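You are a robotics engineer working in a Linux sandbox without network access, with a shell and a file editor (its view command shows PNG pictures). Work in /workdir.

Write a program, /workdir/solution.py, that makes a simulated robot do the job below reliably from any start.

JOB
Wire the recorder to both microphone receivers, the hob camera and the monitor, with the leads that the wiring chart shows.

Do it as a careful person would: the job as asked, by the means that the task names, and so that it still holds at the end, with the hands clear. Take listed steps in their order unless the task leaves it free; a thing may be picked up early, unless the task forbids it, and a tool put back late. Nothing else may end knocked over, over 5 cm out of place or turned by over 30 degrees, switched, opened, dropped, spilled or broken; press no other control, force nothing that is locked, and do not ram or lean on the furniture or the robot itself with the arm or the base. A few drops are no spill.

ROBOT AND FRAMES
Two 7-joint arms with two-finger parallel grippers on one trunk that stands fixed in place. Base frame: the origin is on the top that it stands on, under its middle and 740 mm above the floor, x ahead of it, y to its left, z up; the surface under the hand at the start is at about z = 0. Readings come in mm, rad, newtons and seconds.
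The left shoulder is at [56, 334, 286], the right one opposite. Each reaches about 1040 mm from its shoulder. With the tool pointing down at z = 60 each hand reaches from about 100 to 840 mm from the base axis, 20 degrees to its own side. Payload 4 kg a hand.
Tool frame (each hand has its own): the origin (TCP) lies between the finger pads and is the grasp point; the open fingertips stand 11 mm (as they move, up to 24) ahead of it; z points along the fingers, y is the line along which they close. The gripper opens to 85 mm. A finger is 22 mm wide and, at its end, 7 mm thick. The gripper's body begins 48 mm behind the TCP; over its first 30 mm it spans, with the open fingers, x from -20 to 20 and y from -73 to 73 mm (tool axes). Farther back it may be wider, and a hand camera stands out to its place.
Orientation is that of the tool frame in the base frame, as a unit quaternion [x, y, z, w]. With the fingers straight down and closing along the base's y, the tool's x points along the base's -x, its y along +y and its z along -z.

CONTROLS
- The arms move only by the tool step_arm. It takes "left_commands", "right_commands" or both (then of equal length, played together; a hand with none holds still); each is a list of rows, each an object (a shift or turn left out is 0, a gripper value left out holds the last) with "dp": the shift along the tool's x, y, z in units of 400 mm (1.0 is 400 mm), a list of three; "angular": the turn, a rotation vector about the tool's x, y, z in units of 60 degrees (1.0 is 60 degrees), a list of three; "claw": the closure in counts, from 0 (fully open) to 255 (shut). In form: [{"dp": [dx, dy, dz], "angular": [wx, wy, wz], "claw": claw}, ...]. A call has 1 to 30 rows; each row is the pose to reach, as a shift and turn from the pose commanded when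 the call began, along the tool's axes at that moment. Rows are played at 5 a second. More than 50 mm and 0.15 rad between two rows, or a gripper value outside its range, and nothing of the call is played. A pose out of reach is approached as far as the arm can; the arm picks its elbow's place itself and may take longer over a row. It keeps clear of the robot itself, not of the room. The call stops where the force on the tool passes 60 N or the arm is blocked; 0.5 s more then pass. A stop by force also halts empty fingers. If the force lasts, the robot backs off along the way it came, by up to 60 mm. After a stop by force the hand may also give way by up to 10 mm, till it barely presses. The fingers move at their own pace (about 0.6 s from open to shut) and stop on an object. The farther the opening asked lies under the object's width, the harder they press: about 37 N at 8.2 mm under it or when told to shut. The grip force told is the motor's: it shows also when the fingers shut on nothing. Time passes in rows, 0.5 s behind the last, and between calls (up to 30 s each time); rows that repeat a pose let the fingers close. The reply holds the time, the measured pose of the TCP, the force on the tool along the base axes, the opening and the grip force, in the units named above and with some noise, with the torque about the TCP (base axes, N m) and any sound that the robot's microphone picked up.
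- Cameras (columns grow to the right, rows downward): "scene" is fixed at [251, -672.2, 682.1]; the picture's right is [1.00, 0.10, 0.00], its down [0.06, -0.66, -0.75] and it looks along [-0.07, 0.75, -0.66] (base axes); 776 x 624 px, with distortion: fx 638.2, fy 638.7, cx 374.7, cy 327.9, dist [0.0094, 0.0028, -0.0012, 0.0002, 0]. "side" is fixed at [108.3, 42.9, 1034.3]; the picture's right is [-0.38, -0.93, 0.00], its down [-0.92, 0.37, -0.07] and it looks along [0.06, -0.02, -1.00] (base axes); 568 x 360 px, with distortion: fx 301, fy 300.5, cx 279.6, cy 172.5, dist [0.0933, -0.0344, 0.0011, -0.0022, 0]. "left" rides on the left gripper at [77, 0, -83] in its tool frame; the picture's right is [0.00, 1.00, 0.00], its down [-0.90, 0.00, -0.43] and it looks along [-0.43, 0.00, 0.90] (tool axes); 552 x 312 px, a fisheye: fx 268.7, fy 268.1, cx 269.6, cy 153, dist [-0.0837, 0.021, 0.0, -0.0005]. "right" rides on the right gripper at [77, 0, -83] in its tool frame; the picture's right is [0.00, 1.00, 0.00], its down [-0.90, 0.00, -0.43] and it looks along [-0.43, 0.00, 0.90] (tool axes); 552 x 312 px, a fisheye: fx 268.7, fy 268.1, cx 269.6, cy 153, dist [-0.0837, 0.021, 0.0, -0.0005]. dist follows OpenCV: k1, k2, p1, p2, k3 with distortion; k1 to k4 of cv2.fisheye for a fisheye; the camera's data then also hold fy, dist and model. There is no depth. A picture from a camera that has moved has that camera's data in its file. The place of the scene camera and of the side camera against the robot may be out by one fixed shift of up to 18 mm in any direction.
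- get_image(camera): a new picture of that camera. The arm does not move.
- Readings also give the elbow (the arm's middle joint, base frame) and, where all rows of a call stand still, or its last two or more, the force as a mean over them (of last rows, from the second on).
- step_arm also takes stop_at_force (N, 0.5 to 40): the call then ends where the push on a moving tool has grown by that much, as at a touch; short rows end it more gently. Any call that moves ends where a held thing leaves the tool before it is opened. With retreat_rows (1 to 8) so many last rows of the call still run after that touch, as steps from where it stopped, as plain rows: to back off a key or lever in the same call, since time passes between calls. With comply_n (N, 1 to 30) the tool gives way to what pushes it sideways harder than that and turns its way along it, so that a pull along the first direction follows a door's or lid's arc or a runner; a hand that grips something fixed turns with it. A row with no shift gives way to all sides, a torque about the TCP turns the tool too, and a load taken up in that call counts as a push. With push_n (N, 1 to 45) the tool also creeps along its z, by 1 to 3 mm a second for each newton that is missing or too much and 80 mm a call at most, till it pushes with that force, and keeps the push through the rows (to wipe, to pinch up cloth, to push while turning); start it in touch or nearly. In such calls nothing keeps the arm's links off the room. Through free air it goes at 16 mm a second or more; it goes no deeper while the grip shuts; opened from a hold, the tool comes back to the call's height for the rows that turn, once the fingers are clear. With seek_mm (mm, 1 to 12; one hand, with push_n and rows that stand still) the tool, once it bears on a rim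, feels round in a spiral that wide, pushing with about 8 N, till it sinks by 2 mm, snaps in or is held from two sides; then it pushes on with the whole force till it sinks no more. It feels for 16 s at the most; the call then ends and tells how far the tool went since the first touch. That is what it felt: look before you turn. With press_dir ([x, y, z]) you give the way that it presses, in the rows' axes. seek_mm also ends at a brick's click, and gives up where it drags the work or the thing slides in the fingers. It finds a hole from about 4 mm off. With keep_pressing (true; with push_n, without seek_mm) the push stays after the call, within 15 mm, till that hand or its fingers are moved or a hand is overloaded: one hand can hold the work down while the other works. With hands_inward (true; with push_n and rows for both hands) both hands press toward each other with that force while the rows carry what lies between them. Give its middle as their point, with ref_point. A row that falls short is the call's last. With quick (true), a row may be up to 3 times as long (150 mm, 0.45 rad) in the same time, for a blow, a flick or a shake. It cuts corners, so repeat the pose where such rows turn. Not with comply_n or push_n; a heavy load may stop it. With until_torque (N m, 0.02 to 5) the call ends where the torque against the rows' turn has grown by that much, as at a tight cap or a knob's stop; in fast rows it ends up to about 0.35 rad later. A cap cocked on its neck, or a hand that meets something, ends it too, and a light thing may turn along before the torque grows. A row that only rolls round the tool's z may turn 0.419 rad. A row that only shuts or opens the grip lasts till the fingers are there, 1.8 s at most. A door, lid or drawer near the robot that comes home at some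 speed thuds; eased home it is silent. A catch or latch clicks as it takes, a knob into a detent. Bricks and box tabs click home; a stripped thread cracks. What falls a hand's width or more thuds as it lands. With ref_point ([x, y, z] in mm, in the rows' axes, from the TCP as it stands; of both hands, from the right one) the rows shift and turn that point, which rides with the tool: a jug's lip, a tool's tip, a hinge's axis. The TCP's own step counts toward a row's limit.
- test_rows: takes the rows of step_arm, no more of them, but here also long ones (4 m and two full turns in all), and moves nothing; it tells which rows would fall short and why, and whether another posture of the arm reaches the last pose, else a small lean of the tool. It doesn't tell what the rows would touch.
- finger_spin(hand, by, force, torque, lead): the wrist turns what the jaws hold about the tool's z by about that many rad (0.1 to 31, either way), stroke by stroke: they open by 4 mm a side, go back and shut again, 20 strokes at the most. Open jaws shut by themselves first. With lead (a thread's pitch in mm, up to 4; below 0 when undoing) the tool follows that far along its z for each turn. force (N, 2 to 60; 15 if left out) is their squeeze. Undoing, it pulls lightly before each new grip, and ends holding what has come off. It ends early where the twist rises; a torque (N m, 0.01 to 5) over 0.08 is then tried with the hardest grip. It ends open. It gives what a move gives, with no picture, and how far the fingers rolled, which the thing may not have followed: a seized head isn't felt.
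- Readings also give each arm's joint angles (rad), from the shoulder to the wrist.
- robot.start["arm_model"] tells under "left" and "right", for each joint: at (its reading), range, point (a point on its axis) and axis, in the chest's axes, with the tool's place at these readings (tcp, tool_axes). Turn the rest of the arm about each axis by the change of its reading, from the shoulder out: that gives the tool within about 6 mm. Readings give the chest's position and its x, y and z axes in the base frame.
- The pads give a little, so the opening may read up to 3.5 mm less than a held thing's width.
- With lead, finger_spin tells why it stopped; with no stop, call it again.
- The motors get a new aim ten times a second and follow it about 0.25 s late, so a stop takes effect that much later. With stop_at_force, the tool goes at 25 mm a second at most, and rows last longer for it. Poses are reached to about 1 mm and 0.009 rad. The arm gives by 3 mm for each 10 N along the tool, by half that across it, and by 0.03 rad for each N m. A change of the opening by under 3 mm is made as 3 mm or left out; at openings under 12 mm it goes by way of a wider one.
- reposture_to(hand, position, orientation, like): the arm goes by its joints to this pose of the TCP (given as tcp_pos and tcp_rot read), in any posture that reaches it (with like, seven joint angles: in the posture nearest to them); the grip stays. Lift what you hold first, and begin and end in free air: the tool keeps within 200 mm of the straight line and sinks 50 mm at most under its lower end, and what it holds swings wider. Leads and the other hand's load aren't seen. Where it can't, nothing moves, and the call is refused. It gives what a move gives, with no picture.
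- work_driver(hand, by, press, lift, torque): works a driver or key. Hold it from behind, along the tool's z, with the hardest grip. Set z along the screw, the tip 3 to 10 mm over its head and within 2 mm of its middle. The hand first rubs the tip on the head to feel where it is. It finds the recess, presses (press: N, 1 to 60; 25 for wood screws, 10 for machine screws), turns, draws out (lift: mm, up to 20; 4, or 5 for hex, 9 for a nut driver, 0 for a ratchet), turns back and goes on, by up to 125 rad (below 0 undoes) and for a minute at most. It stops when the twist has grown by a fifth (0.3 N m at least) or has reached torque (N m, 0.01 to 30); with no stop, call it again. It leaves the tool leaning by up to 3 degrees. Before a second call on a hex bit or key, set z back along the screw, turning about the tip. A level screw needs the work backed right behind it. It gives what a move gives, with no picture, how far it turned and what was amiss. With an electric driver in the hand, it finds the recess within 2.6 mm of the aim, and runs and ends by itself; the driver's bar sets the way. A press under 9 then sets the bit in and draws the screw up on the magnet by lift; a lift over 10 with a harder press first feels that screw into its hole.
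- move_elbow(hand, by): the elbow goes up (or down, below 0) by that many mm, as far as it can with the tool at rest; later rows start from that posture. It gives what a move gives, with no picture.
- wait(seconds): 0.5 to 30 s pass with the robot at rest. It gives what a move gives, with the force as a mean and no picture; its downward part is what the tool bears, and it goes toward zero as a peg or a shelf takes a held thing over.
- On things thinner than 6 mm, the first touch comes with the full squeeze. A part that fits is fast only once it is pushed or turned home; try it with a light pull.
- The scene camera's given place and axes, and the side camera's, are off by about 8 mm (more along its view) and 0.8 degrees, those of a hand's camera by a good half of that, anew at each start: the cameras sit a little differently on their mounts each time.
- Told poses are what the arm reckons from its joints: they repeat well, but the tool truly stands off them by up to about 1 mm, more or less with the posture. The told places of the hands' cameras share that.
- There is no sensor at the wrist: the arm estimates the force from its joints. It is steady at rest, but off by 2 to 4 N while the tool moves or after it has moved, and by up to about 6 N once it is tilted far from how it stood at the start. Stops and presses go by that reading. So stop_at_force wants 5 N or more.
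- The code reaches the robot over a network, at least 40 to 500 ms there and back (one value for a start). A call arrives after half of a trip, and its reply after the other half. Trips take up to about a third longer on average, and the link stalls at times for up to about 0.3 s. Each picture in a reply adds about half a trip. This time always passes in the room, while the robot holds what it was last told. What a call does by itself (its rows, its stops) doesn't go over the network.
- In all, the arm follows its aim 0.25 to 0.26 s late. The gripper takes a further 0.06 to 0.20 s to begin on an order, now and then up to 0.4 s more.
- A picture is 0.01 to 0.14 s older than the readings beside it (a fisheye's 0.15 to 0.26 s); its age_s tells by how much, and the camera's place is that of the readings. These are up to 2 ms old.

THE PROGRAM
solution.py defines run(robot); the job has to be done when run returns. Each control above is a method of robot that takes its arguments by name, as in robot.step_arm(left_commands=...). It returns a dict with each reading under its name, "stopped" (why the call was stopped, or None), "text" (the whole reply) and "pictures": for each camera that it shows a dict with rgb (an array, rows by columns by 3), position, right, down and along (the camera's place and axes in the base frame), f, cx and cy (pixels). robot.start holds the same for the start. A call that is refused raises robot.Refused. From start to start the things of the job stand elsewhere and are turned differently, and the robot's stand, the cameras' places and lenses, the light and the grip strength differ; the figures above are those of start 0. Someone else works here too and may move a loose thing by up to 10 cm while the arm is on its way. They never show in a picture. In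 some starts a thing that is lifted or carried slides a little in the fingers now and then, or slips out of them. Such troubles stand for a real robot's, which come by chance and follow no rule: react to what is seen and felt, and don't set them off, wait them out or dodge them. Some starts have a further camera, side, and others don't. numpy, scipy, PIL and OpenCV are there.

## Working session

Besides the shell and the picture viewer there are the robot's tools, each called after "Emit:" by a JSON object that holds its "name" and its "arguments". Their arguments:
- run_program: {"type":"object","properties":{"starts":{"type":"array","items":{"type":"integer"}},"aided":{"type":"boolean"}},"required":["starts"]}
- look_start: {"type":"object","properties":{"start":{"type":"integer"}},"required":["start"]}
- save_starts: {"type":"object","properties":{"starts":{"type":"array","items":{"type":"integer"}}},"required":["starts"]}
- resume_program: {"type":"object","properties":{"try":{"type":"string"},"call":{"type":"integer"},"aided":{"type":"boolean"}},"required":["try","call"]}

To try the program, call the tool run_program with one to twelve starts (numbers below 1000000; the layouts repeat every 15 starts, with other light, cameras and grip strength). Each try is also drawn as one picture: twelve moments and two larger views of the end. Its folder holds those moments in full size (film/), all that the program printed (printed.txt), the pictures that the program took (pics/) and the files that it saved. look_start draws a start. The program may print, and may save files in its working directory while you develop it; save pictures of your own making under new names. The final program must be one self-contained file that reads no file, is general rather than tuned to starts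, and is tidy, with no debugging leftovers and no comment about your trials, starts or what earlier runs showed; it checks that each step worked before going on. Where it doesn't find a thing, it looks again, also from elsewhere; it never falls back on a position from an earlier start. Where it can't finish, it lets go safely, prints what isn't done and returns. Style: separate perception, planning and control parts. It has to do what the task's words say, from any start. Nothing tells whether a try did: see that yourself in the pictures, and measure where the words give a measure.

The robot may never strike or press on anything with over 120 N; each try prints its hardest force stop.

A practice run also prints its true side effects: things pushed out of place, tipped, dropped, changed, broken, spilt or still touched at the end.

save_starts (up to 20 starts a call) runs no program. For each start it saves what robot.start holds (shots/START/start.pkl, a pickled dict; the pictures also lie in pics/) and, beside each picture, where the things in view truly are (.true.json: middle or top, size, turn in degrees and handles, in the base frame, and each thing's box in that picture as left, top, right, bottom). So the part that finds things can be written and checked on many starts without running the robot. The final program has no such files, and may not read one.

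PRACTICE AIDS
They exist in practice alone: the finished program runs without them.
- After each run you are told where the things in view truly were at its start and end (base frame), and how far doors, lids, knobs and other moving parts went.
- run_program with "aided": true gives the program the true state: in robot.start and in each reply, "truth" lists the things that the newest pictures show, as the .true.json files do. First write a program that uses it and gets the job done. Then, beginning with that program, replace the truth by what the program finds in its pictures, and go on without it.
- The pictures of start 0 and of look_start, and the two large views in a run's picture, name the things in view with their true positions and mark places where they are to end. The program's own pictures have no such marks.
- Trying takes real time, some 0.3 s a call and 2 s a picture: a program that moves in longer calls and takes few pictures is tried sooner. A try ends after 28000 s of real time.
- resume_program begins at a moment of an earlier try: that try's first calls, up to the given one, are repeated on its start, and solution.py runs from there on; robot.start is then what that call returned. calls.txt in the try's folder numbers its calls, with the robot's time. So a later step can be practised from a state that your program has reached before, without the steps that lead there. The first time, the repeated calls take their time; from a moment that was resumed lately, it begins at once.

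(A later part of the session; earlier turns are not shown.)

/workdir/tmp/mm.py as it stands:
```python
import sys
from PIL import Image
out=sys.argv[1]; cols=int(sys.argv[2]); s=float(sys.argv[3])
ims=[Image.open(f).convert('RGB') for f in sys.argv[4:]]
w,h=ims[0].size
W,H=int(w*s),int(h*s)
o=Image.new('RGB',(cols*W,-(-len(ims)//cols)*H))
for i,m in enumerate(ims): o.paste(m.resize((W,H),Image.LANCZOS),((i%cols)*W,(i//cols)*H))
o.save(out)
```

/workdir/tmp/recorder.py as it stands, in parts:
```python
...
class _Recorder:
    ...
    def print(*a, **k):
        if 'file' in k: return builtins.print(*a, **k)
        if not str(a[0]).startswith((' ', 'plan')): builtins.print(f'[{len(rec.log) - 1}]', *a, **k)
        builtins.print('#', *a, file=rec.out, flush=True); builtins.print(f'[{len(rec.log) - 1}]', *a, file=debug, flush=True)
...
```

Emit:
{"name": "run_program", "arguments": {"starts": [762,763,764,771,773,774,776,780,784,785,786,790]}}

```text
start 762: the program ran to its end; ended at 811 s after 407 calls; force stops 0; side effects: none; picture: runs/051_start762/film.png
truly, at the start (base frame, mm): blue lead middle [280.0, 240.0, 3.0]; blue jack plug middle [258.0, 81.0, 8.0], turned 152.0 degrees; blue jack plug middle [215.0, 103.0, 8.0], turned 152.0 degrees; red lead middle [141.0, 96.0, 3.0]; red jack plug middle [256.0, -12.0, 8.0], turned -142.0 degrees; red jack plug middle [218.0, -42.0, 8.0], turned -142.0 degrees; yellow lead middle [292.0, -256.0, 3.0]; yellow video plug middle [298.0, -106.0, 6.0], turned 20.0 degrees; yellow video plug middle [253.0, -122.0, 6.0], turned 20.0 degrees; green lead middle [148.0, -242.0, 3.0]; green video plug middle [142.0, -95.0, 6.0], turned 12.0 degrees; green video plug middle [95.0, -105.0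, 6.0], turned 12.0 degrees; wiring chart middle [604.0, 53.0, 178.0], turned -95.0 degrees
truly, at the end (base frame, mm): blue lead middle [182.0, 190.0, 19.0]; blue jack plug middle [313.0, 345.0, 42.0], turned -90.0 degrees; blue jack plug middle [313.0, 39.0, 42.0], turned -90.0 degrees; red lead middle [162.0, 159.0, 20.0]; red jack plug middle [313.0, 225.0, 42.0], turned -90.0 degrees; red jack plug middle [313.0, 87.0, 42.0], turned -90.0 degrees; yellow lead middle [203.0, -169.0, 27.0]; yellow video plug middle [302.0, -310.0, 42.0], turned -91.0 degrees; yellow video plug middle [302.0, -9.0, 42.0], turned -89.0 degrees; green lead middle [187.0, -161.0, 25.0]; green video plug middle [302.0, -185.0, 42.0], turned -90.0 degrees; green video plug middle [303.0, -57.0, 42.0], turned -90.0 degrees; press handle middle [380.0, 710.0, 12.0], turned -90.0 degrees; press spindle middle [380.0, 870.0, 56.0], turned -90.0 degrees; spindle block middle [380.0, 870.0, 15.0], turned 90.0 degrees
All four leads are plugged in at both ends.

start 763: the program ran to its end; ended at 709 s after 362 calls; force stops 0; side effects: none; picture: runs/051_start763/film.png
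truly, at the start (base frame, mm): blue lead middle [202.0, 238.0, 5.0]; blue jack plug middle [256.0, 99.0, 7.0], turned -176.0 degrees; blue jack plug middle [206.0, 73.0, 7.0], turned -171.0 degrees; red lead middle [155.0, 249.0, 4.0]; red jack plug middle [110.0, 98.0, 7.0], turned 160.0 degrees; red jack plug middle [68.0, 118.0, 7.0], turned 154.0 degrees; yellow lead middle [262.0, -185.0, 3.0]; yellow video plug middle [261.0, -35.0, 6.0], turned 16.0 degrees; yellow video plug middle [215.0, -49.0, 6.0], turned 16.0 degrees; green lead middle [184.0, -171.0, 3.0]; green video plug middle [165.0, -24.0, 6.0], turned 17.0 degrees; green video plug middle [119.0, -38.0, 6.0], turned 17.0 degrees; wiring chart middle [575.0, -31.0, 178.0], turned -90.0 degrees
truly, at the end (base frame, mm): blue lead middle [218.0, 218.0, 25.0]; blue jack plug middle [313.0, 345.0, 42.0], turned -90.0 degrees; blue jack plug middle [313.0, 39.0, 42.0], turned -90.0 degrees; red lead middle [165.0, 181.0, 22.0]; red jack plug middle [313.0, 225.0, 42.0], turned -90.0 degrees; red jack plug middle [313.0, 87.0, 42.0], turned -90.0 degrees; yellow lead middle [182.0, -169.0, 22.0]; yellow video plug middle [303.0, -310.0, 42.0], turned -90.0 degrees; yellow video plug middle [302.0, -9.0, 42.0], turned -90.0 degrees; green lead middle [161.0, -124.0, 21.0]; green video plug middle [302.0, -185.0, 42.0], turned -91.0 degrees; green video plug middle [302.0, -57.0, 42.0], turned -90.0 degrees; press handle middle [380.0, 710.0, 12.0], turned -90.0 degrees
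All four leads are plugged in at both ends.

start 764: the program ran to its end; ended at 1164 s after 565 calls; force stops 0; side effects: none; picture: runs/051_start764/film.png
truly, at the start (base frame, mm): blue lead middle [286.0, 117.0, 4.0]; blue jack plug middle [290.0, -43.0, 8.0], turned 160.0 degrees; blue jack plug middle [245.0, -26.0, 8.0], turned 160.0 degrees; red lead middle [255.0, 255.0, 3.0]; red jack plug middle [275.0, 99.0, 8.0], turned 179.0 degrees; red jack plug middle [227.0, 100.0, 8.0], turned 179.0 degrees; yellow lead middle [243.0, -272.0, 3.0]; yellow video plug middle [291.0, -132.0, 6.0], turned -9.0 degrees; yellow video plug middle [244.0, -125.0, 6.0], turned -9.0 degrees; green lead middle [73.0, -162.0, 3.0]; green video plug middle [150.0, -36.0, 6.0], turned -22.0 degrees; green video plug middle [105.0, -18.0, 6.0], turned -22.0 degrees; wiring chart middle [618.0, 26.0, 178.0], turned -88.0 degrees
truly, at the end (base frame, mm): blue lead middle [233.0, 188.0, 34.0]; blue jack plug middle [313.0, 345.0, 42.0], turned -90.0 degrees; blue jack plug middle [313.0, 39.0, 42.0], turned -90.0 degrees; red lead middle [178.0, 189.0, 20.0]; red jack plug middle [313.0, 225.0, 42.0], turned -90.0 degrees; red jack plug middle [313.0, 87.0, 42.0], turned -90.0 degrees; yellow lead middle [180.0, -160.0, 19.0]; yellow video plug middle [302.0, -310.0, 42.0], turned -91.0 degrees; yellow video plug middle [302.0, -9.0, 41.0], turned -90.0 degrees; green lead middle [161.0, -119.0, 21.0]; green video plug middle [302.0, -185.0, 42.0], turned -90.0 degrees; green video plug middle [302.0, -57.0, 43.0], turned -90.0 degrees; press handle middle [380.0, 710.0, 12.0], turned -90.0 degrees; press spindle middle [380.0, 870.0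, 56.0], turned -90.0 degrees
The red lead: the fingers hold 6.5 mm instead of 4.6 mm.
All four leads are plugged in at both ends.

start 771: the program ran to its end; ended at 1076 s after 539 calls; force stops 0; side effects: none; picture: runs/051_start771/film.png
truly, at the start (base frame, mm): blue lead middle [287.0, 547.0, 3.0]; blue jack plug middle [283.0, 387.0, 8.0], turned 162.0 degrees; blue jack plug middle [237.0, 402.0, 8.0], turned 162.0 degrees; red lead middle [102.0, 593.0, 3.0]; red jack plug middle [115.0, 436.0, 8.0], turned 176.0 degrees; red jack plug middle [67.0, 440.0, 8.0], turned 176.0 degrees; yellow lead middle [312.0, 138.0, 34.0]; yellow video plug middle [289.0, 271.0, 6.0], turned 21.0 degrees; yellow video plug middle [244.0, 254.0, 6.0], turned 21.0 degrees; green lead middle [172.0, 43.0, 3.0]; green video plug middle [168.0, 191.0, 6.0], turned 11.0 degrees; green video plug middle [121.0, 181.0, 6.0], turned 11.0 degrees; wiring chart middle [594.0, 253.0, 178.0], turned -101.0 degrees
truly, at the end (base frame, mm): blue lead middle [271.0, 472.0, 75.0]; blue jack plug middle [313.0, 645.0, 42.0], turned -90.0 degrees; blue jack plug middle [313.0, 339.0, 42.0], turned -90.0 degrees; red lead middle [179.0, 450.0, 18.0]; red jack plug middle [313.0, 387.0, 42.0], turned -90.0 degrees; red jack plug middle [313.0, 525.0, 42.0], turned -91.0 degrees; yellow lead middle [234.0, 98.0, 26.0]; yellow video plug middle [302.0, -10.0, 42.0], turned -90.0 degrees; yellow video plug middle [302.0, 291.0, 42.0], turned 91.0 degrees; green lead middle [161.0, 176.0, 22.0]; green video plug middle [302.0, 115.0, 42.0], turned -90.0 degrees; green video plug middle [302.0, 243.0, 43.0], turned -90.0 degrees
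All four leads are plugged in at both ends.

start 773: the program ran to its end; ended at 1188 s after 520 calls; force stops 0; side effects: none; picture: runs/051_start773/film.png
truly, at the start (base frame, mm): blue lead middle [154.0, 580.0, 7.0]; blue jack plug middle [237.0, 446.0, 7.0], turned 33.0 degrees; blue jack plug middle [194.0, 435.0, 8.0], turned 12.0 degrees; red lead middle [120.0, 591.0, 4.0]; red jack plug middle [143.0, 438.0, 7.0], turned -178.0 degrees; red jack plug middle [94.0, 433.0, 7.0], turned -178.0 degrees; yellow lead middle [276.0, 44.0, 3.0]; yellow video plug middle [256.0, 193.0, 6.0], turned 27.0 degrees; yellow video plug middle [213.0, 171.0, 6.0], turned 27.0 degrees; green lead middle [112.0, 178.0, 3.0]; green video plug middle [211.0, 287.0, 6.0], turned -33.0 degrees; green video plug middle [171.0, 313.0, 6.0], turned -33.0 degrees; wiring chart middle [604.0, 220.0, 178.0], turned -96.0 degrees
truly, at the end (base frame, mm): blue lead middle [198.0, 493.0, 31.0]; blue jack plug middle [313.0, 645.0, 42.0], turned 90.0 degrees; blue jack plug middle [313.0, 339.0, 42.0], turned 90.0 degrees; red lead middle [162.0, 460.0, 21.0]; red jack plug middle [313.0, 525.0, 42.0], turned -90.0 degrees; red jack plug middle [313.0, 387.0, 42.0], turned -90.0 degrees; yellow lead middle [181.0, 146.0, 21.0]; yellow video plug middle [302.0, -10.0, 42.0], turned -90.0 degrees; yellow video plug middle [302.0, 291.0, 42.0], turned -89.0 degrees; green lead middle [162.0, 169.0, 19.0]; green video plug middle [302.0, 115.0, 42.0], turned -90.0 degrees; green video plug middle [302.0, 243.0, 42.0], turned -90.0 degrees
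All four leads are plugged in at both ends.

start 774: the program ran to its end; ended at 996 s after 493 calls; force stops 0; side effects: none; picture: runs/051_start774/film.png
truly, at the start (base frame, mm): blue lead middle [292.0, 335.0, 3.0]; blue jack plug middle [271.0, 176.0, 8.0], turned 149.0 degrees; blue jack plug middle [229.0, 201.0, 8.0], turned 149.0 degrees; red lead middle [23.0, 187.0, 3.0]; red jack plug middle [138.0, 79.0, 8.0], turned -142.0 degrees; red jack plug middle [100.0, 49.0, 8.0], turned -142.0 degrees; yellow lead middle [274.0, -301.0, 3.0]; yellow video plug middle [307.0, -157.0, 6.0], turned -4.0 degrees; yellow video plug middle [259.0, -154.0, 6.0], turned -4.0 degrees; green lead middle [224.0, -174.0, 3.0]; green video plug middle [225.0, -23.0, 6.0], turned 25.0 degrees; green video plug middle [181.0, -44.0, 6.0], turned 25.0 degrees; wiring chart middle [622.0, 41.0, 178.0], turned -87.0 degrees
truly, at the end (base frame, mm): blue lead middle [183.0, 187.0, 18.0]; blue jack plug middle [313.0, 345.0, 42.0], turned -90.0 degrees; blue jack plug middle [313.0, 39.0, 42.0], turned -90.0 degrees; red lead middle [162.0, 154.0, 19.0]; red jack plug middle [313.0, 225.0, 42.0], turned -90.0 degrees; red jack plug middle [313.0, 87.0, 42.0], turned -90.0 degrees; yellow lead middle [180.0, -160.0, 21.0]; yellow video plug middle [302.0, -310.0, 41.0], turned -91.0 degrees; yellow video plug middle [302.0, -9.0, 42.0], turned -89.0 degrees; green lead middle [162.0, -112.0, 17.0]; green video plug middle [303.0, -185.0, 42.0], turned -90.0 degrees; green video plug middle [302.0, -57.0, 42.0], turned -90.0 degrees; press handle middle [380.0, 710.0, 12.0], turned -90.0 degrees; press spindle middle [380.0, 870.0, 56.0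], turned -90.0 degrees
All four leads are plugged in at both ends.

start 776: the program ran to its end; ended at 1154 s after 577 calls; force stops 0; side effects: none; picture: runs/051_start776/film.png
truly, at the start (base frame, mm): blue lead middle [210.0, 534.0, 3.0]; blue jack plug middle [297.0, 404.0, 8.0], turned -158.0 degrees; blue jack plug middle [254.0, 381.0, 8.0], turned -154.0 degrees; red lead middle [176.0, 641.0, 4.0]; red jack plug middle [155.0, 483.0, 8.0], turned 166.0 degrees; red jack plug middle [108.0, 500.0, 8.0], turned 166.0 degrees; yellow lead middle [187.0, 156.0, 3.0]; yellow video plug middle [197.0, 292.0, 6.0], turned -12.0 degrees; yellow video plug middle [150.0, 302.0, 6.0], turned -12.0 degrees; green lead middle [95.0, -4.0, 3.0]; green video plug middle [154.0, 131.0, 6.0], turned -14.0 degrees; green video plug middle [108.0, 142.0, 6.0], turned -14.0 degrees; wiring chart middle [602.0, 414.0, 178.0], turned -93.0 degrees
truly, at the end (base frame, mm): blue lead middle [183.0, 492.0, 19.0]; blue jack plug middle [313.0, 645.0, 42.0], turned -90.0 degrees; blue jack plug middle [313.0, 339.0, 42.0], turned -90.0 degrees; red lead middle [161.0, 458.0, 22.0]; red jack plug middle [313.0, 525.0, 42.0], turned -90.0 degrees; red jack plug middle [313.0, 387.0, 42.0], turned -90.0 degrees; yellow lead middle [182.0, 133.0, 24.0]; yellow video plug middle [302.0, -10.0, 42.0], turned -91.0 degrees; yellow video plug middle [302.0, 291.0, 42.0], turned -89.0 degrees; green lead middle [162.0, 167.0, 18.0]; green video plug middle [302.0, 115.0, 42.0], turned -90.0 degrees; green video plug middle [302.0, 243.0, 42.0], turned -90.0 degrees
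The yellow lead: the plug did not go home.
All four leads are plugged in at both ends.

start 780: the program ran to its end; ended at 800 s after 381 calls; force stops 0; side effects: none; picture: runs/051_start780/film.png
truly, at the start (base frame, mm): blue lead middle [192.0, 317.0, 4.0]; blue jack plug middle [234.0, 172.0, 8.0], turned -178.0 degrees; blue jack plug middle [192.0, 154.0, 8.0], turned -175.0 degrees; red lead middle [153.0, 249.0, 3.0]; red jack plug middle [109.0, 97.0, 8.0], turned 155.0 degrees; red jack plug middle [66.0, 118.0, 8.0], turned 156.0 degrees; yellow lead middle [224.0, -139.0, 5.0]; yellow video plug middle [254.0, 4.0, 6.0], turned 0.0 degrees; yellow video plug middle [206.0, 9.0, 6.0], turned -7.0 degrees; green lead middle [191.0, -208.0, 3.0]; green video plug middle [120.0, -81.0, 6.0], turned 38.0 degrees; green video plug middle [87.0, -103.0, 6.0], turned 35.0 degrees; wiring chart middle [614.0, -50.0, 178.0], turned -94.0 degrees
truly, at the end (base frame, mm): blue lead middle [184.0, 203.0, 20.0]; blue jack plug middle [313.0, 345.0, 42.0], turned -90.0 degrees; blue jack plug middle [313.0, 39.0, 42.0], turned -90.0 degrees; red lead middle [162.0, 158.0, 21.0]; red jack plug middle [313.0, 225.0, 42.0], turned -90.0 degrees; red jack plug middle [313.0, 87.0, 42.0], turned -90.0 degrees; yellow lead middle [185.0, -173.0, 21.0]; yellow video plug middle [303.0, -310.0, 42.0], turned -90.0 degrees; yellow video plug middle [302.0, -9.0, 42.0], turned -90.0 degrees; green lead middle [161.0, -127.0, 22.0]; green video plug middle [302.0, -185.0, 42.0], turned -90.0 degrees; green video plug middle [303.0, -57.0, 42.0], turned -90.0 degrees
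All four leads are plugged in at both ends.

start 784: the program ran to its end; ended at 927 s after 439 calls; force stops 0; side effects: none; picture: runs/051_start784/film.png
truly, at the start (base frame, mm): blue lead middle [280.0, 272.0, 3.0]; blue jack plug middle [250.0, 114.0, 8.0], turned 145.0 degrees; blue jack plug middle [211.0, 142.0, 8.0], turned 145.0 degrees; red lead middle [76.0, 141.0, 3.0]; red jack plug middle [131.0, -7.0, 8.0], turned -168.0 degrees; red jack plug middle [85.0, -16.0, 8.0], turned -168.0 degrees; yellow lead middle [296.0, -121.0, 34.0]; yellow video plug middle [264.0, 17.0, 6.0], turned 35.0 degrees; yellow video plug middle [224.0, -10.0, 6.0], turned 35.0 degrees; green lead middle [192.0, -298.0, 3.0]; green video plug middle [172.0, -151.0, 6.0], turned 17.0 degrees; green video plug middle [126.0, -166.0, 6.0], turned 17.0 degrees; wiring chart middle [619.0, 113.0, 178.0], turned -91.0 degrees
truly, at the end (base frame, mm): blue lead middle [182.0, 189.0, 18.0]; blue jack plug middle [313.0, 345.0, 42.0], turned -90.0 degrees; blue jack plug middle [313.0, 39.0, 42.0], turned -91.0 degrees; red lead middle [162.0, 159.0, 19.0]; red jack plug middle [313.0, 225.0, 42.0], turned -90.0 degrees; red jack plug middle [313.0, 87.0, 42.0], turned -90.0 degrees; yellow lead middle [226.0, -180.0, 35.0]; yellow video plug middle [302.0, -9.0, 42.0], turned -90.0 degrees; yellow video plug middle [302.0, -310.0, 42.0], turned -90.0 degrees; green lead middle [161.0, -122.0, 21.0]; green video plug middle [302.0, -185.0, 42.0], turned -90.0 degrees; green video plug middle [302.0, -57.0, 42.0], turned -90.0 degrees; press handle middle [380.0, 710.0, 12.0], turned -90.0 degrees; press spindle middle [380.0, 870.0,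 56.0], turned -90.0 degrees
All four leads are plugged in at both ends.

start 785: the program ran to its end; ended at 968 s after 469 calls; force stops 0; side effects: none; picture: runs/051_start785/film.png
truly, at the start (base frame, mm): blue lead middle [294.0, 595.0, 3.0]; blue jack plug middle [293.0, 435.0, 8.0], turned 154.0 degrees; blue jack plug middle [250.0, 456.0, 8.0], turned 154.0 degrees; red lead middle [61.0, 622.0, 3.0]; red jack plug middle [134.0, 482.0, 8.0], turned -161.0 degrees; red jack plug middle [89.0, 467.0, 8.0], turned -161.0 degrees; yellow lead middle [220.0, 170.0, 3.0]; yellow video plug middle [230.0, 317.0, 6.0], turned 6.0 degrees; yellow video plug middle [182.0, 312.0, 6.0], turned 6.0 degrees; green lead middle [117.0, 90.0, 3.0]; green video plug middle [120.0, 237.0, 6.0], turned 9.0 degrees; green video plug middle [72.0, 230.0, 6.0], turned 9.0 degrees; wiring chart middle [605.0, 251.0, 178.0], turned -72.0 degrees
truly, at the end (base frame, mm): blue lead middle [184.0, 482.0, 22.0]; blue jack plug middle [313.0, 645.0, 42.0], turned -90.0 degrees; blue jack plug middle [313.0, 339.0, 42.0], turned -90.0 degrees; red lead middle [162.0, 466.0, 20.0]; red jack plug middle [312.0, 525.0, 42.0], turned -90.0 degrees; red jack plug middle [313.0, 387.0, 42.0], turned -90.0 degrees; yellow lead middle [183.0, 133.0, 22.0]; yellow video plug middle [302.0, -10.0, 42.0], turned -90.0 degrees; yellow video plug middle [302.0, 291.0, 42.0], turned -90.0 degrees; green lead middle [161.0, 174.0, 22.0]; green video plug middle [302.0, 115.0, 42.0], turned -90.0 degrees; green video plug middle [302.0, 243.0, 42.0], turned -90.0 degrees
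All four leads are plugged in at both ends.

start 786: the program ran to its end; ended at 1098 s after 528 calls; force stops 0; side effects: none; picture: runs/051_start786/film.png
truly, at the start (base frame, mm): blue lead middle [287.0, 547.0, 3.0]; blue jack plug middle [284.0, 387.0, 8.0], turned 162.0 degrees; blue jack plug middle [238.0, 402.0, 8.0], turned 162.0 degrees; red lead middle [102.0, 593.0, 3.0]; red jack plug middle [115.0, 436.0, 8.0], turned 176.0 degrees; red jack plug middle [67.0, 440.0, 8.0], turned 176.0 degrees; yellow lead middle [312.0, 137.0, 34.0]; yellow video plug middle [289.0, 271.0, 6.0], turned 21.0 degrees; yellow video plug middle [244.0, 254.0, 6.0], turned 21.0 degrees; green lead middle [172.0, 43.0, 3.0]; green video plug middle [168.0, 191.0, 6.0], turned 11.0 degrees; green video plug middle [121.0, 181.0, 6.0], turned 11.0 degrees; wiring chart middle [594.0, 253.0, 178.0], turned -101.0 degrees
truly, at the end (base frame, mm): blue lead middle [262.0, 472.0, 76.0]; blue jack plug middle [313.0, 645.0, 42.0], turned -89.0 degrees; blue jack plug middle [313.0, 339.0, 42.0], turned -90.0 degrees; red lead middle [179.0, 451.0, 18.0]; red jack plug middle [313.0, 387.0, 42.0], turned -90.0 degrees; red jack plug middle [313.0, 525.0, 42.0], turned -91.0 degrees; yellow lead middle [235.0, 97.0, 26.0]; yellow video plug middle [302.0, -10.0, 42.0], turned -90.0 degrees; yellow video plug middle [302.0, 290.0, 42.0], turned 92.0 degrees; green lead middle [161.0, 176.0, 22.0]; green video plug middle [302.0, 115.0, 42.0], turned -90.0 degrees; green video plug middle [302.0, 243.0, 42.0], turned -90.0 degrees
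All four leads are plugged in at both ends.

start 790: the program ran to its end; ended at 1171 s after 508 calls; force stops 0; side effects: none; picture: runs/051_start790/film.png
truly, at the start (base frame, mm): blue lead middle [327.0, 207.0, 36.0]; blue jack plug middle [275.0, 72.0, 8.0], turned 152.0 degrees; blue jack plug middle [232.0, 96.0, 7.0], turned 152.0 degrees; red lead middle [212.0, 319.0, 3.0]; red jack plug middle [158.0, 172.0, 8.0], turned 151.0 degrees; red jack plug middle [116.0, 195.0, 8.0], turned 151.0 degrees; yellow lead middle [214.0, -206.0, 3.0]; yellow video plug middle [281.0, -84.0, 6.0], turned -12.0 degrees; yellow video plug middle [241.0, -54.0, 6.0], turned -14.0 degrees; green lead middle [161.0, -238.0, 5.0]; green video plug middle [129.0, -93.0, 6.0], turned 20.0 degrees; green video plug middle [90.0, -111.0, 6.0], turned 16.0 degrees; wiring chart middle [604.0, 38.0, 178.0], turned -85.0 degrees
truly, at the end (base frame, mm): blue lead middle [182.0, 184.0, 23.0]; blue jack plug middle [313.0, 39.0, 42.0], turned 90.0 degrees; blue jack plug middle [313.0, 345.0, 42.0], turned 91.0 degrees; red lead middle [164.0, 168.0, 16.0]; red jack plug middle [313.0, 225.0, 42.0], turned -90.0 degrees; red jack plug middle [313.0, 87.0, 42.0], turned -90.0 degrees; yellow lead middle [180.0, -163.0, 21.0]; yellow video plug middle [302.0, -310.0, 42.0], turned -91.0 degrees; yellow video plug middle [302.0, -9.0, 42.0], turned -90.0 degrees; green lead middle [162.0, -131.0, 18.0]; green video plug middle [302.0, -185.0, 42.0], turned -91.0 degrees; green video plug middle [303.0, -57.0, 42.0], turned -90.0 degrees; press handle middle [380.0, 710.0, 12.0], turned -90.0 degrees; press spindle middle [380.0, 870.0, 56.0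], turned -90.0 degrees
The blue lead: the plug did not go home.
The green lead: the fingers met something 5 mm too early.
All four leads are plugged in at both ends.
```

View /workdir/runs/050_start756/film.png

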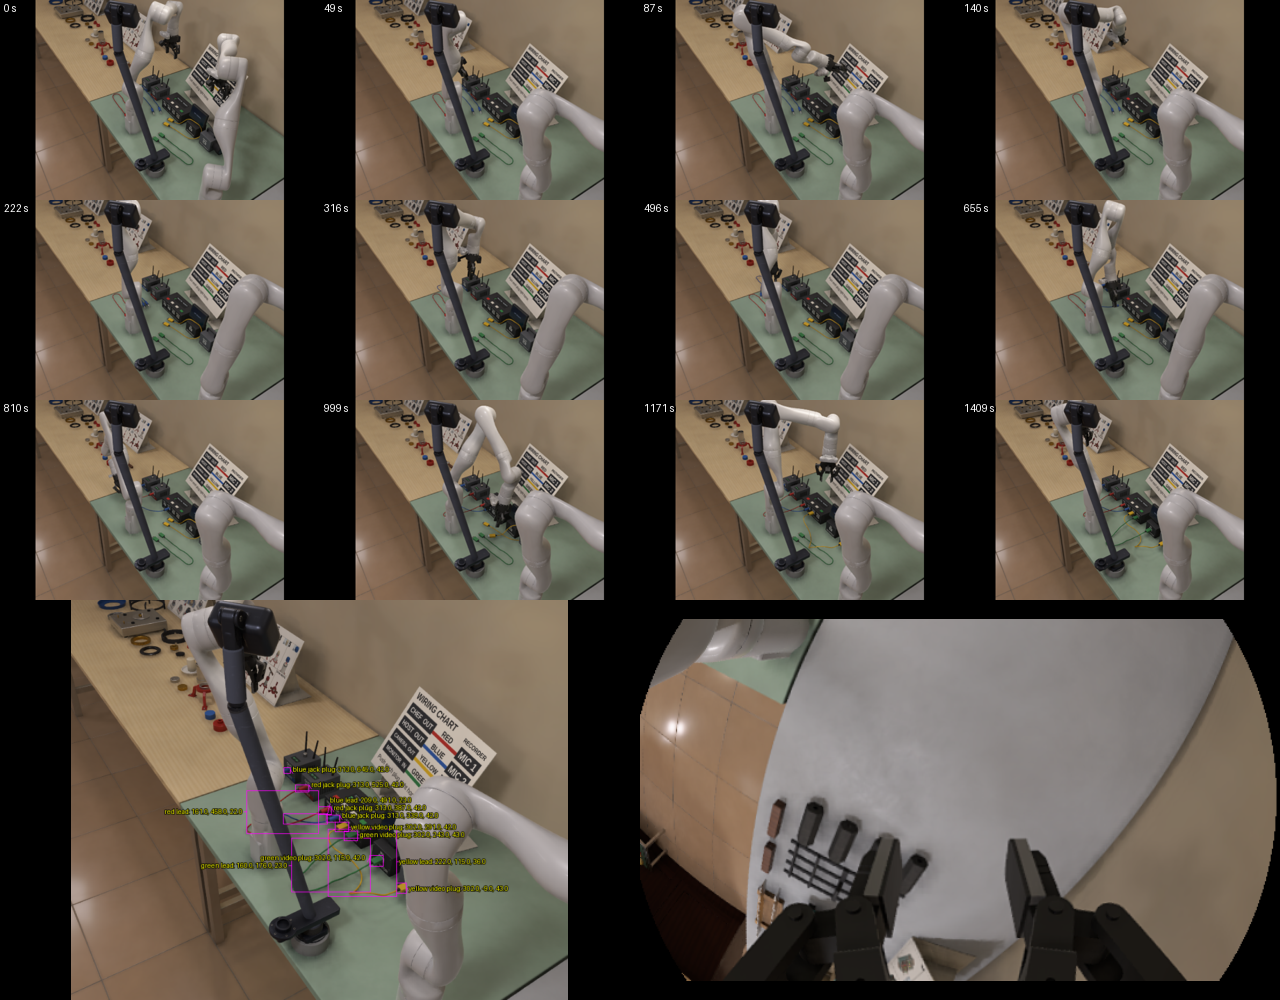

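```bash
cd /workdir; ls runs/051_start771 runs/051_start771/film; ls runs/051_start771/pics | tail -12; python tmp/mm.py tmp/v.png 2 1.5 $(ls runs/051_start771/pics/*.png | tail -4) $(ls runs/051_start786/pics/*.png | tail -4)
```

```text
runs/051_start771:
calls.txt
film
film.png
pics
printed.txt
solution.py

runs/051_start771/film:
00_0s.png
01_36s.png
02_72s.png
03_109s.png
04_162s.png
05_228s.png
06_361s.png
07_502s.png
08_671s.png
09_796s.png
10_933s.png
11_1076s.png
551_right.json
551_right.png
560_right.json
560_right.png
572_right.json
572_right.png
577_right.json
577_right.png
582_right.json
582_right.png
591_left.json
591_left.png
```

View /workdir/tmp/v.png

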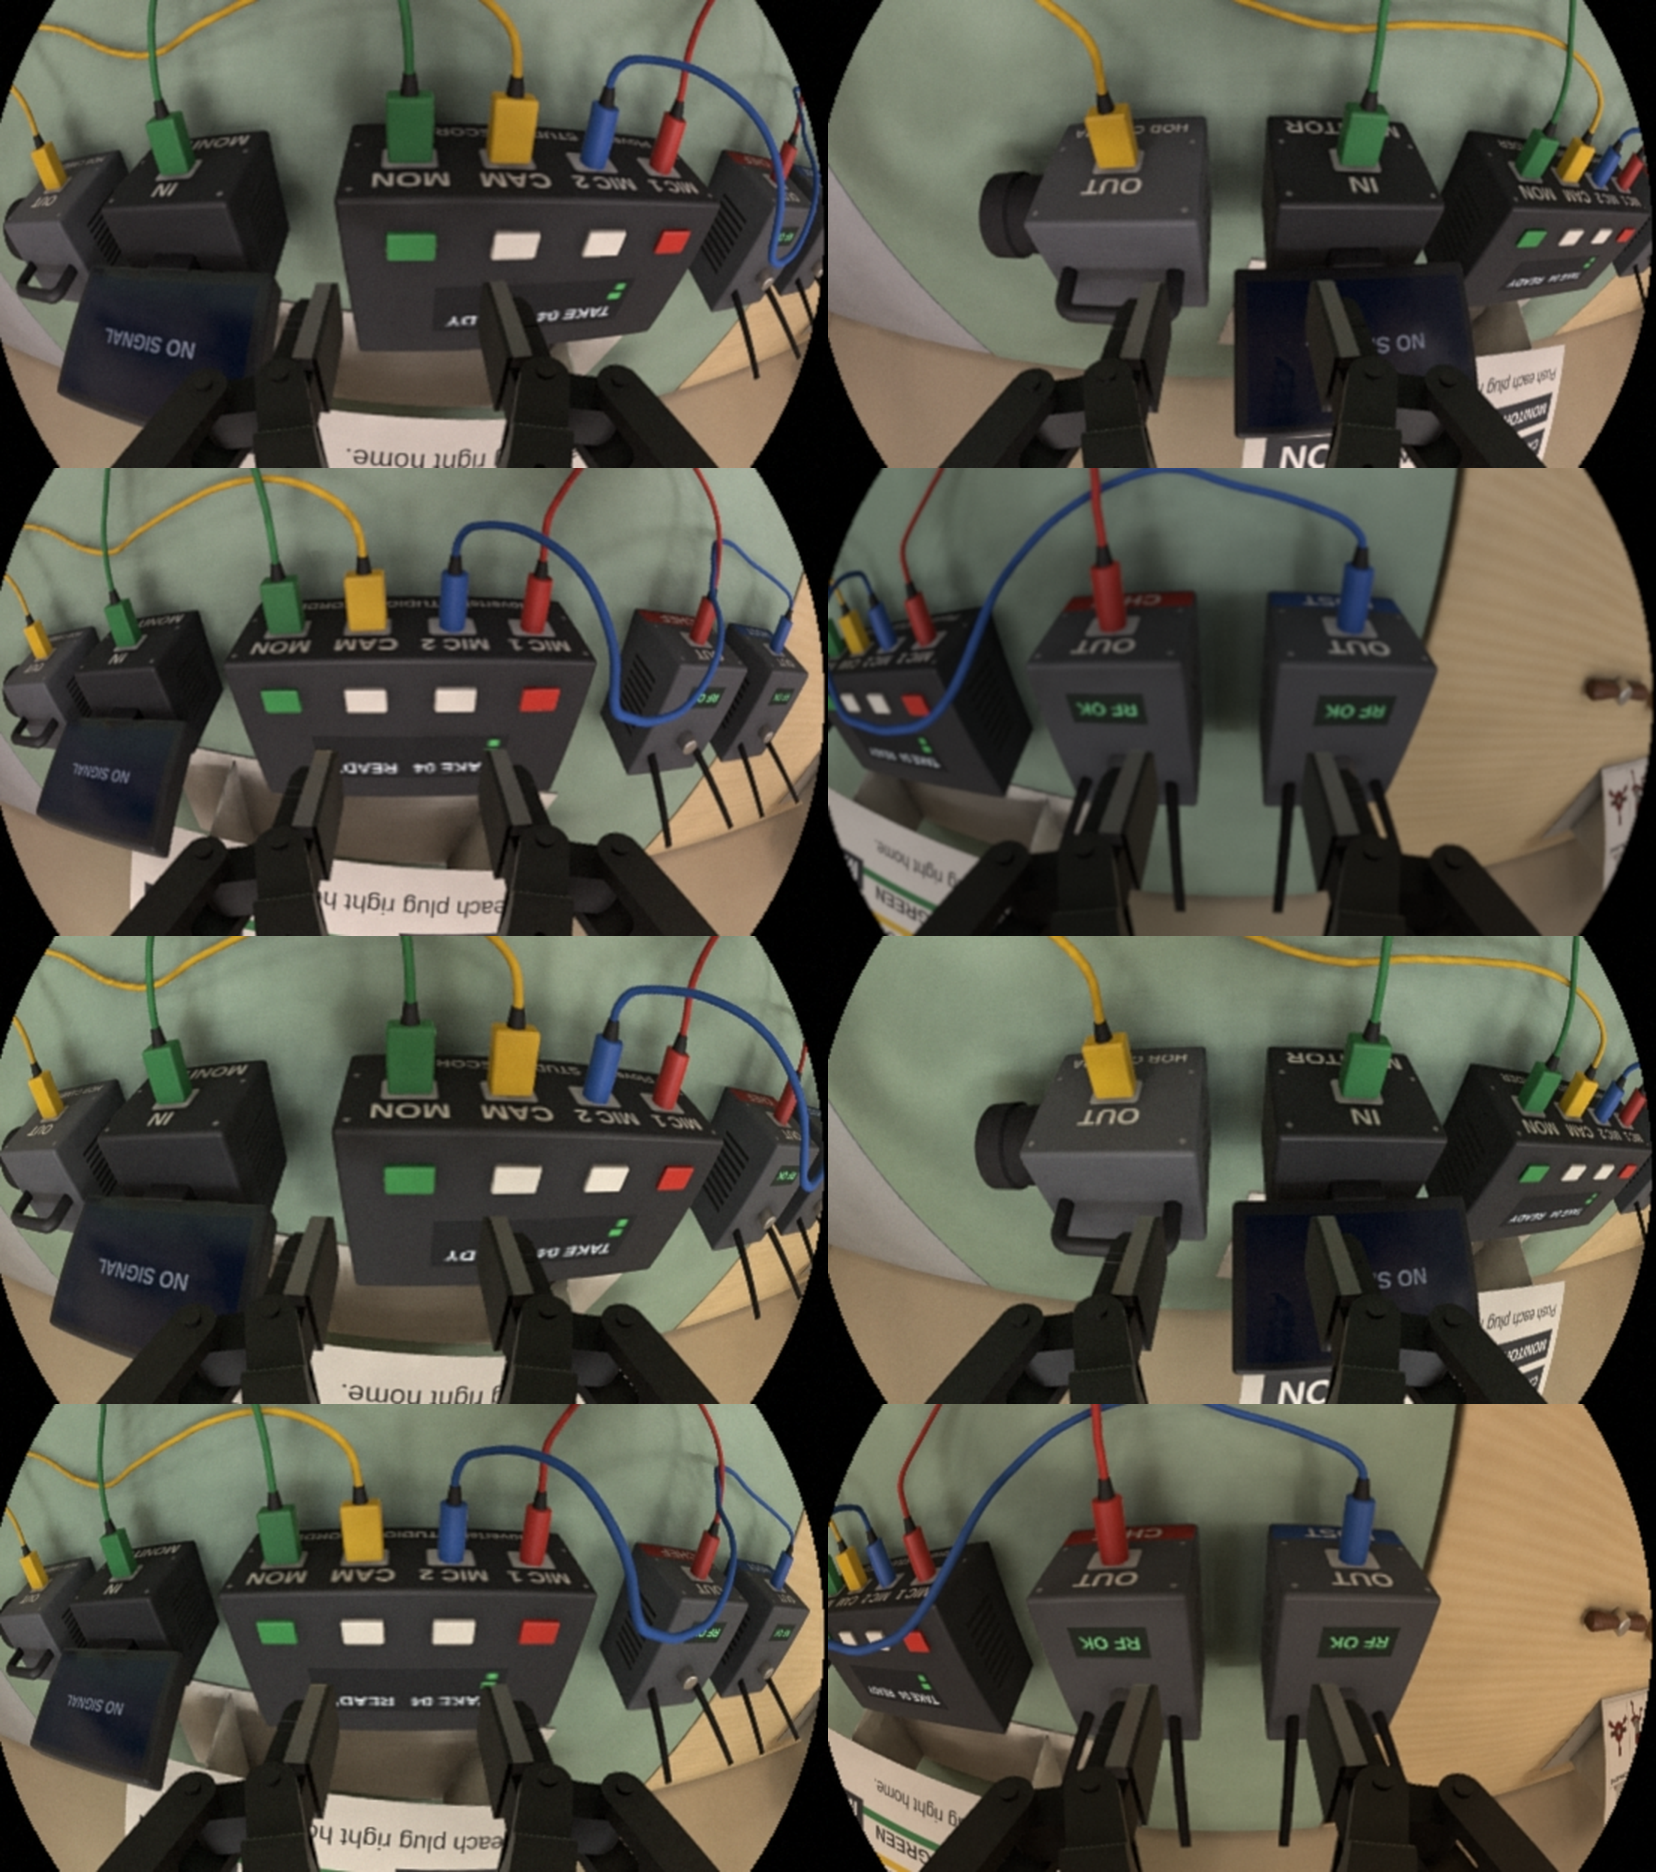

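```bash
cd /workdir && python tmp/mm.py tmp/v.png 3 1.0 $(ls runs/050_start750/pics/*.png | tail -3) $(ls runs/050_start757/pics/*.png | tail -3) $(ls runs/051_start776/pics/*.png | tail -3) $(ls runs/051_start790/pics/*.png | tail -3); for s in 753 756; do cat runs/050_start$s/printed.txt; done; grep -il "thud\|pop" runs/05[01]_*/calls.txt; head -c 600 runs/050_start750/calls.txt
```

```text
The blue lead: the fingers hold 6.4 mm instead of 4.6 mm.
All four leads are plugged in at both ends.
The blue lead: something lies in the place that was to be free.
The blue lead: the fingers hold 6.4 mm instead of 4.6 mm.
All four leads are plugged in at both ends.
1 1.7 s step_arm
2 3.2 s step_arm
3 4.3 s step_arm
4 5.8 s step_arm
5 8.2 s reposture_to
6 10.5 s reposture_to
7 13.0 s reposture_to
8 15.3 s reposture_to
9 16.5 s wait
10 16.7 s get_image
11 19.0 s reposture_to
12 21.2 s reposture_to
13 23.3 s reposture_to
14 26.0 s reposture_to
15 28.6 s reposture_to
16 29.8 s wait
17 30.0 s get_image
18 32.5 s reposture_to
19 34.8 s reposture_to
20 37.0 s reposture_to
21 38.2 s wait
22 38.5 s get_image
23 40.4 s reposture_to
24 41.6 s wait
25 41.9 s get_image
26 44.7 s reposture_to
27 47.5 s reposture_to
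28 50.1 s reposture_to
29 51.3 s wait
30 51.5 s get_i
```

View /workdir/tmp/v.png

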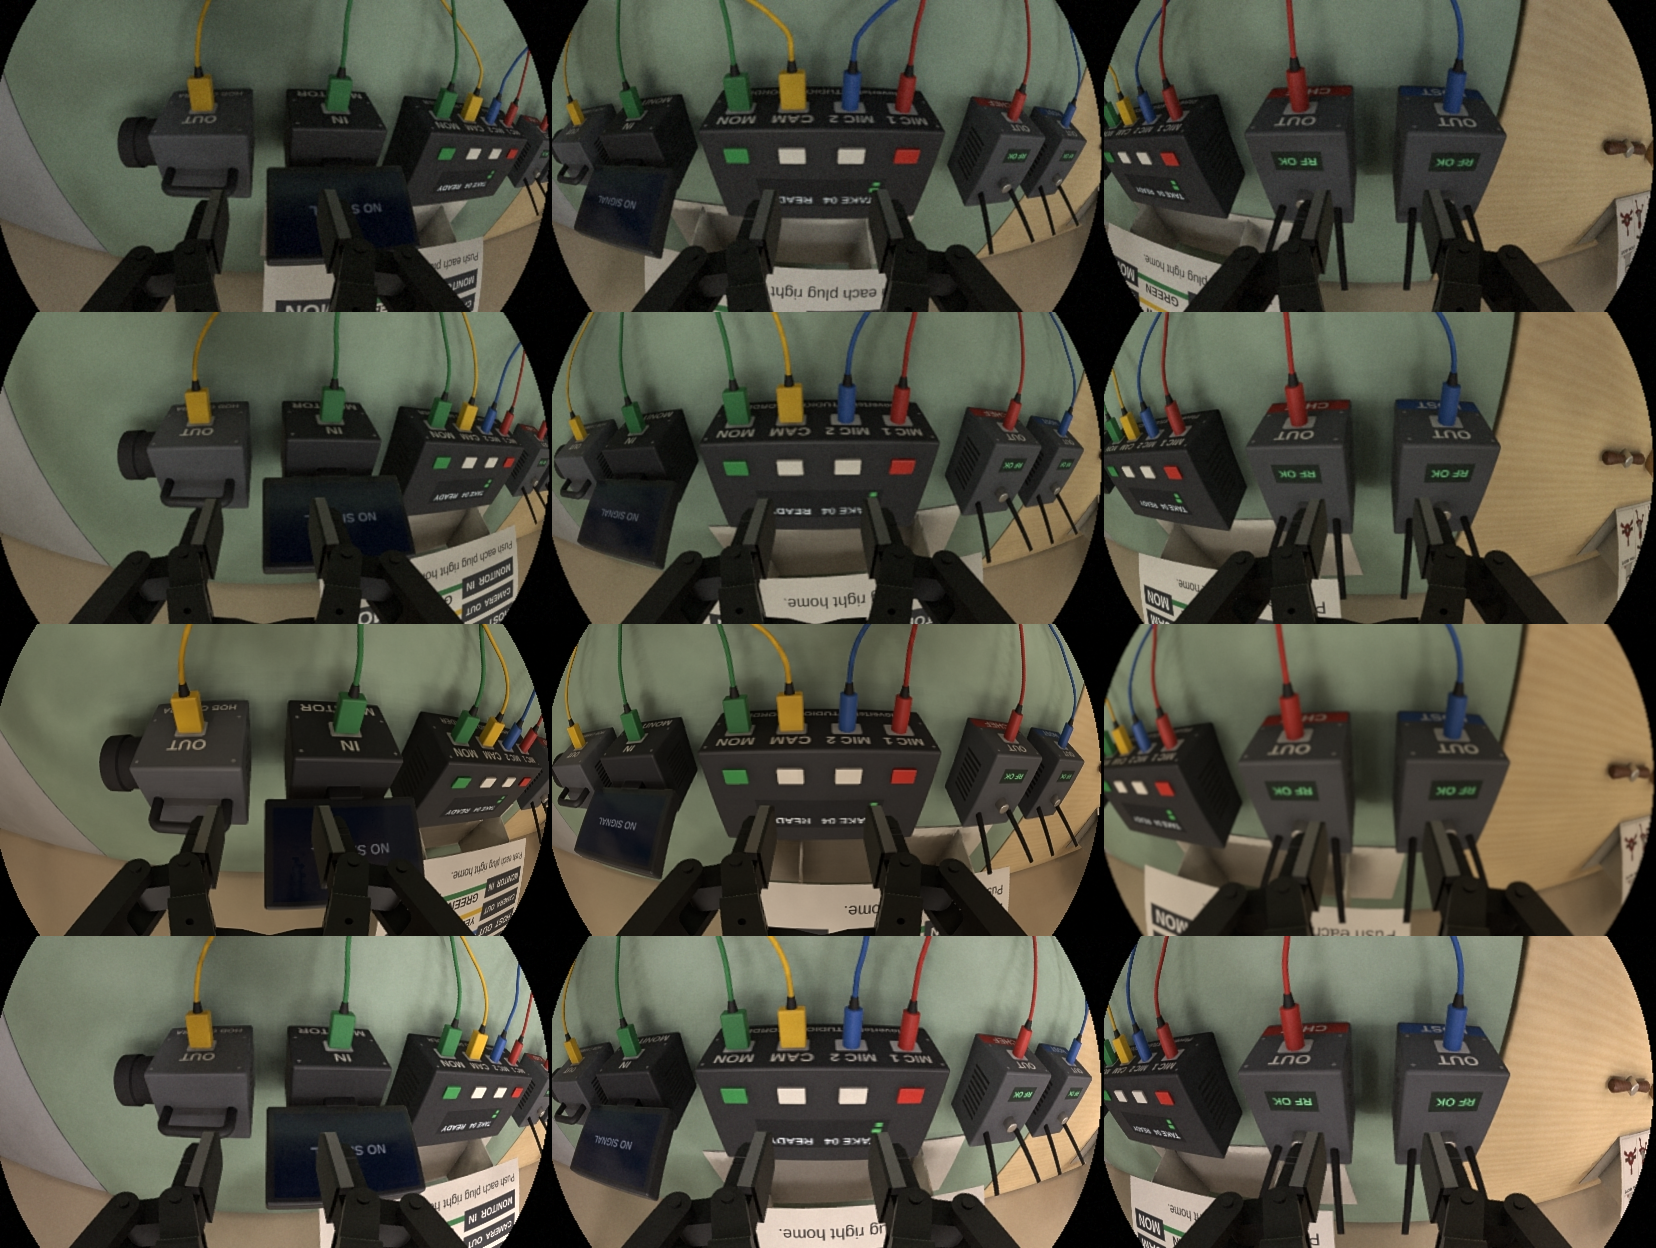

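```bash
cd /workdir && md5sum solution.py tmp/final_v11.py runs/051_start790/solution.py runs/050_start750/solution.py && head -40 solution.py && grep -n -i -E "truth|debug|pickle|\.json|imwrite|todo|trial|layout|earlier run|start [0-9]" solution.py; python - <<'E'
import ast,re
s=open('/workdir/solution.py').read(); t=ast.parse(s)
names=[n.name for n in ast.walk(t) if isinstance(n,(ast.FunctionDef,ast.ClassDef))]
names+=[x.id for n in ast.walk(t) if isinstance(n,ast.Assign) for x in n.targets if isinstance(x,ast.Name) and x.id.isupper()]
print('unused:',[n for n in set(names) if len(re.findall(r'\b'+n+r'\b',s))<2])
E
grep -h -v "^All four" runs/05[01]_*/printed.txt | sort | uniq -c; grep -l -v "^All four" runs/05[01]_*/printed.txt
```

```text
7990e98e996fc0881be6c094c548a182  solution.py
7990e98e996fc0881be6c094c548a182  tmp/final_v11.py
7990e98e996fc0881be6c094c548a182  runs/051_start790/solution.py
7990e98e996fc0881be6c094c548a182  runs/050_start750/solution.py
"""Wires the recorder to both microphone receivers, the hob camera and the monitor.

Parts, in order: knowledge of the equipment, geometry, perception, planning, control, the job.
Lengths are in mm, angles in rad, and poses are 4 x 4 matrices in the base frame.
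"""
import itertools
import re
from dataclasses import dataclass, replace

import cv2
import numpy as np
from scipy import ndimage, optimize
from scipy.sparse import csgraph
from scipy.spatial import KDTree
from scipy.spatial.transform import Rotation

rad = np.radians
SIDES = ("left", "right")


class Setback(Exception):
    """A step did not work out."""


# ======================================================================================
# The equipment
# ======================================================================================

@dataclass(frozen=True)
class PlugShape:
    """A kind of plug. Its frame lies in the middle of its body, with x toward the tip."""
    name: str
    width: float
    height: float
    tip_length: float
    tip_width: float
    round: bool


JACK = PlugShape("jack", 15, 15, 30, 6.4, True)
unused: ['__getattr__', '__len__']
      1 The blue lead: something lies in the place that was to be free.
      2 The blue lead: the fingers hold 6.4 mm instead of 4.6 mm.
      1 The blue lead: the plug did not go home.
      1 The green lead: the fingers met something 5 mm too early.
      1 The red lead: the fingers hold 6.5 mm instead of 4.6 mm.
      1 The yellow lead: the plug did not go home.
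runs/050_start753/printed.txt
runs/050_start756/printed.txt
runs/051_start764/printed.txt
runs/051_start776/printed.txt
runs/051_start790/printed.txt
```

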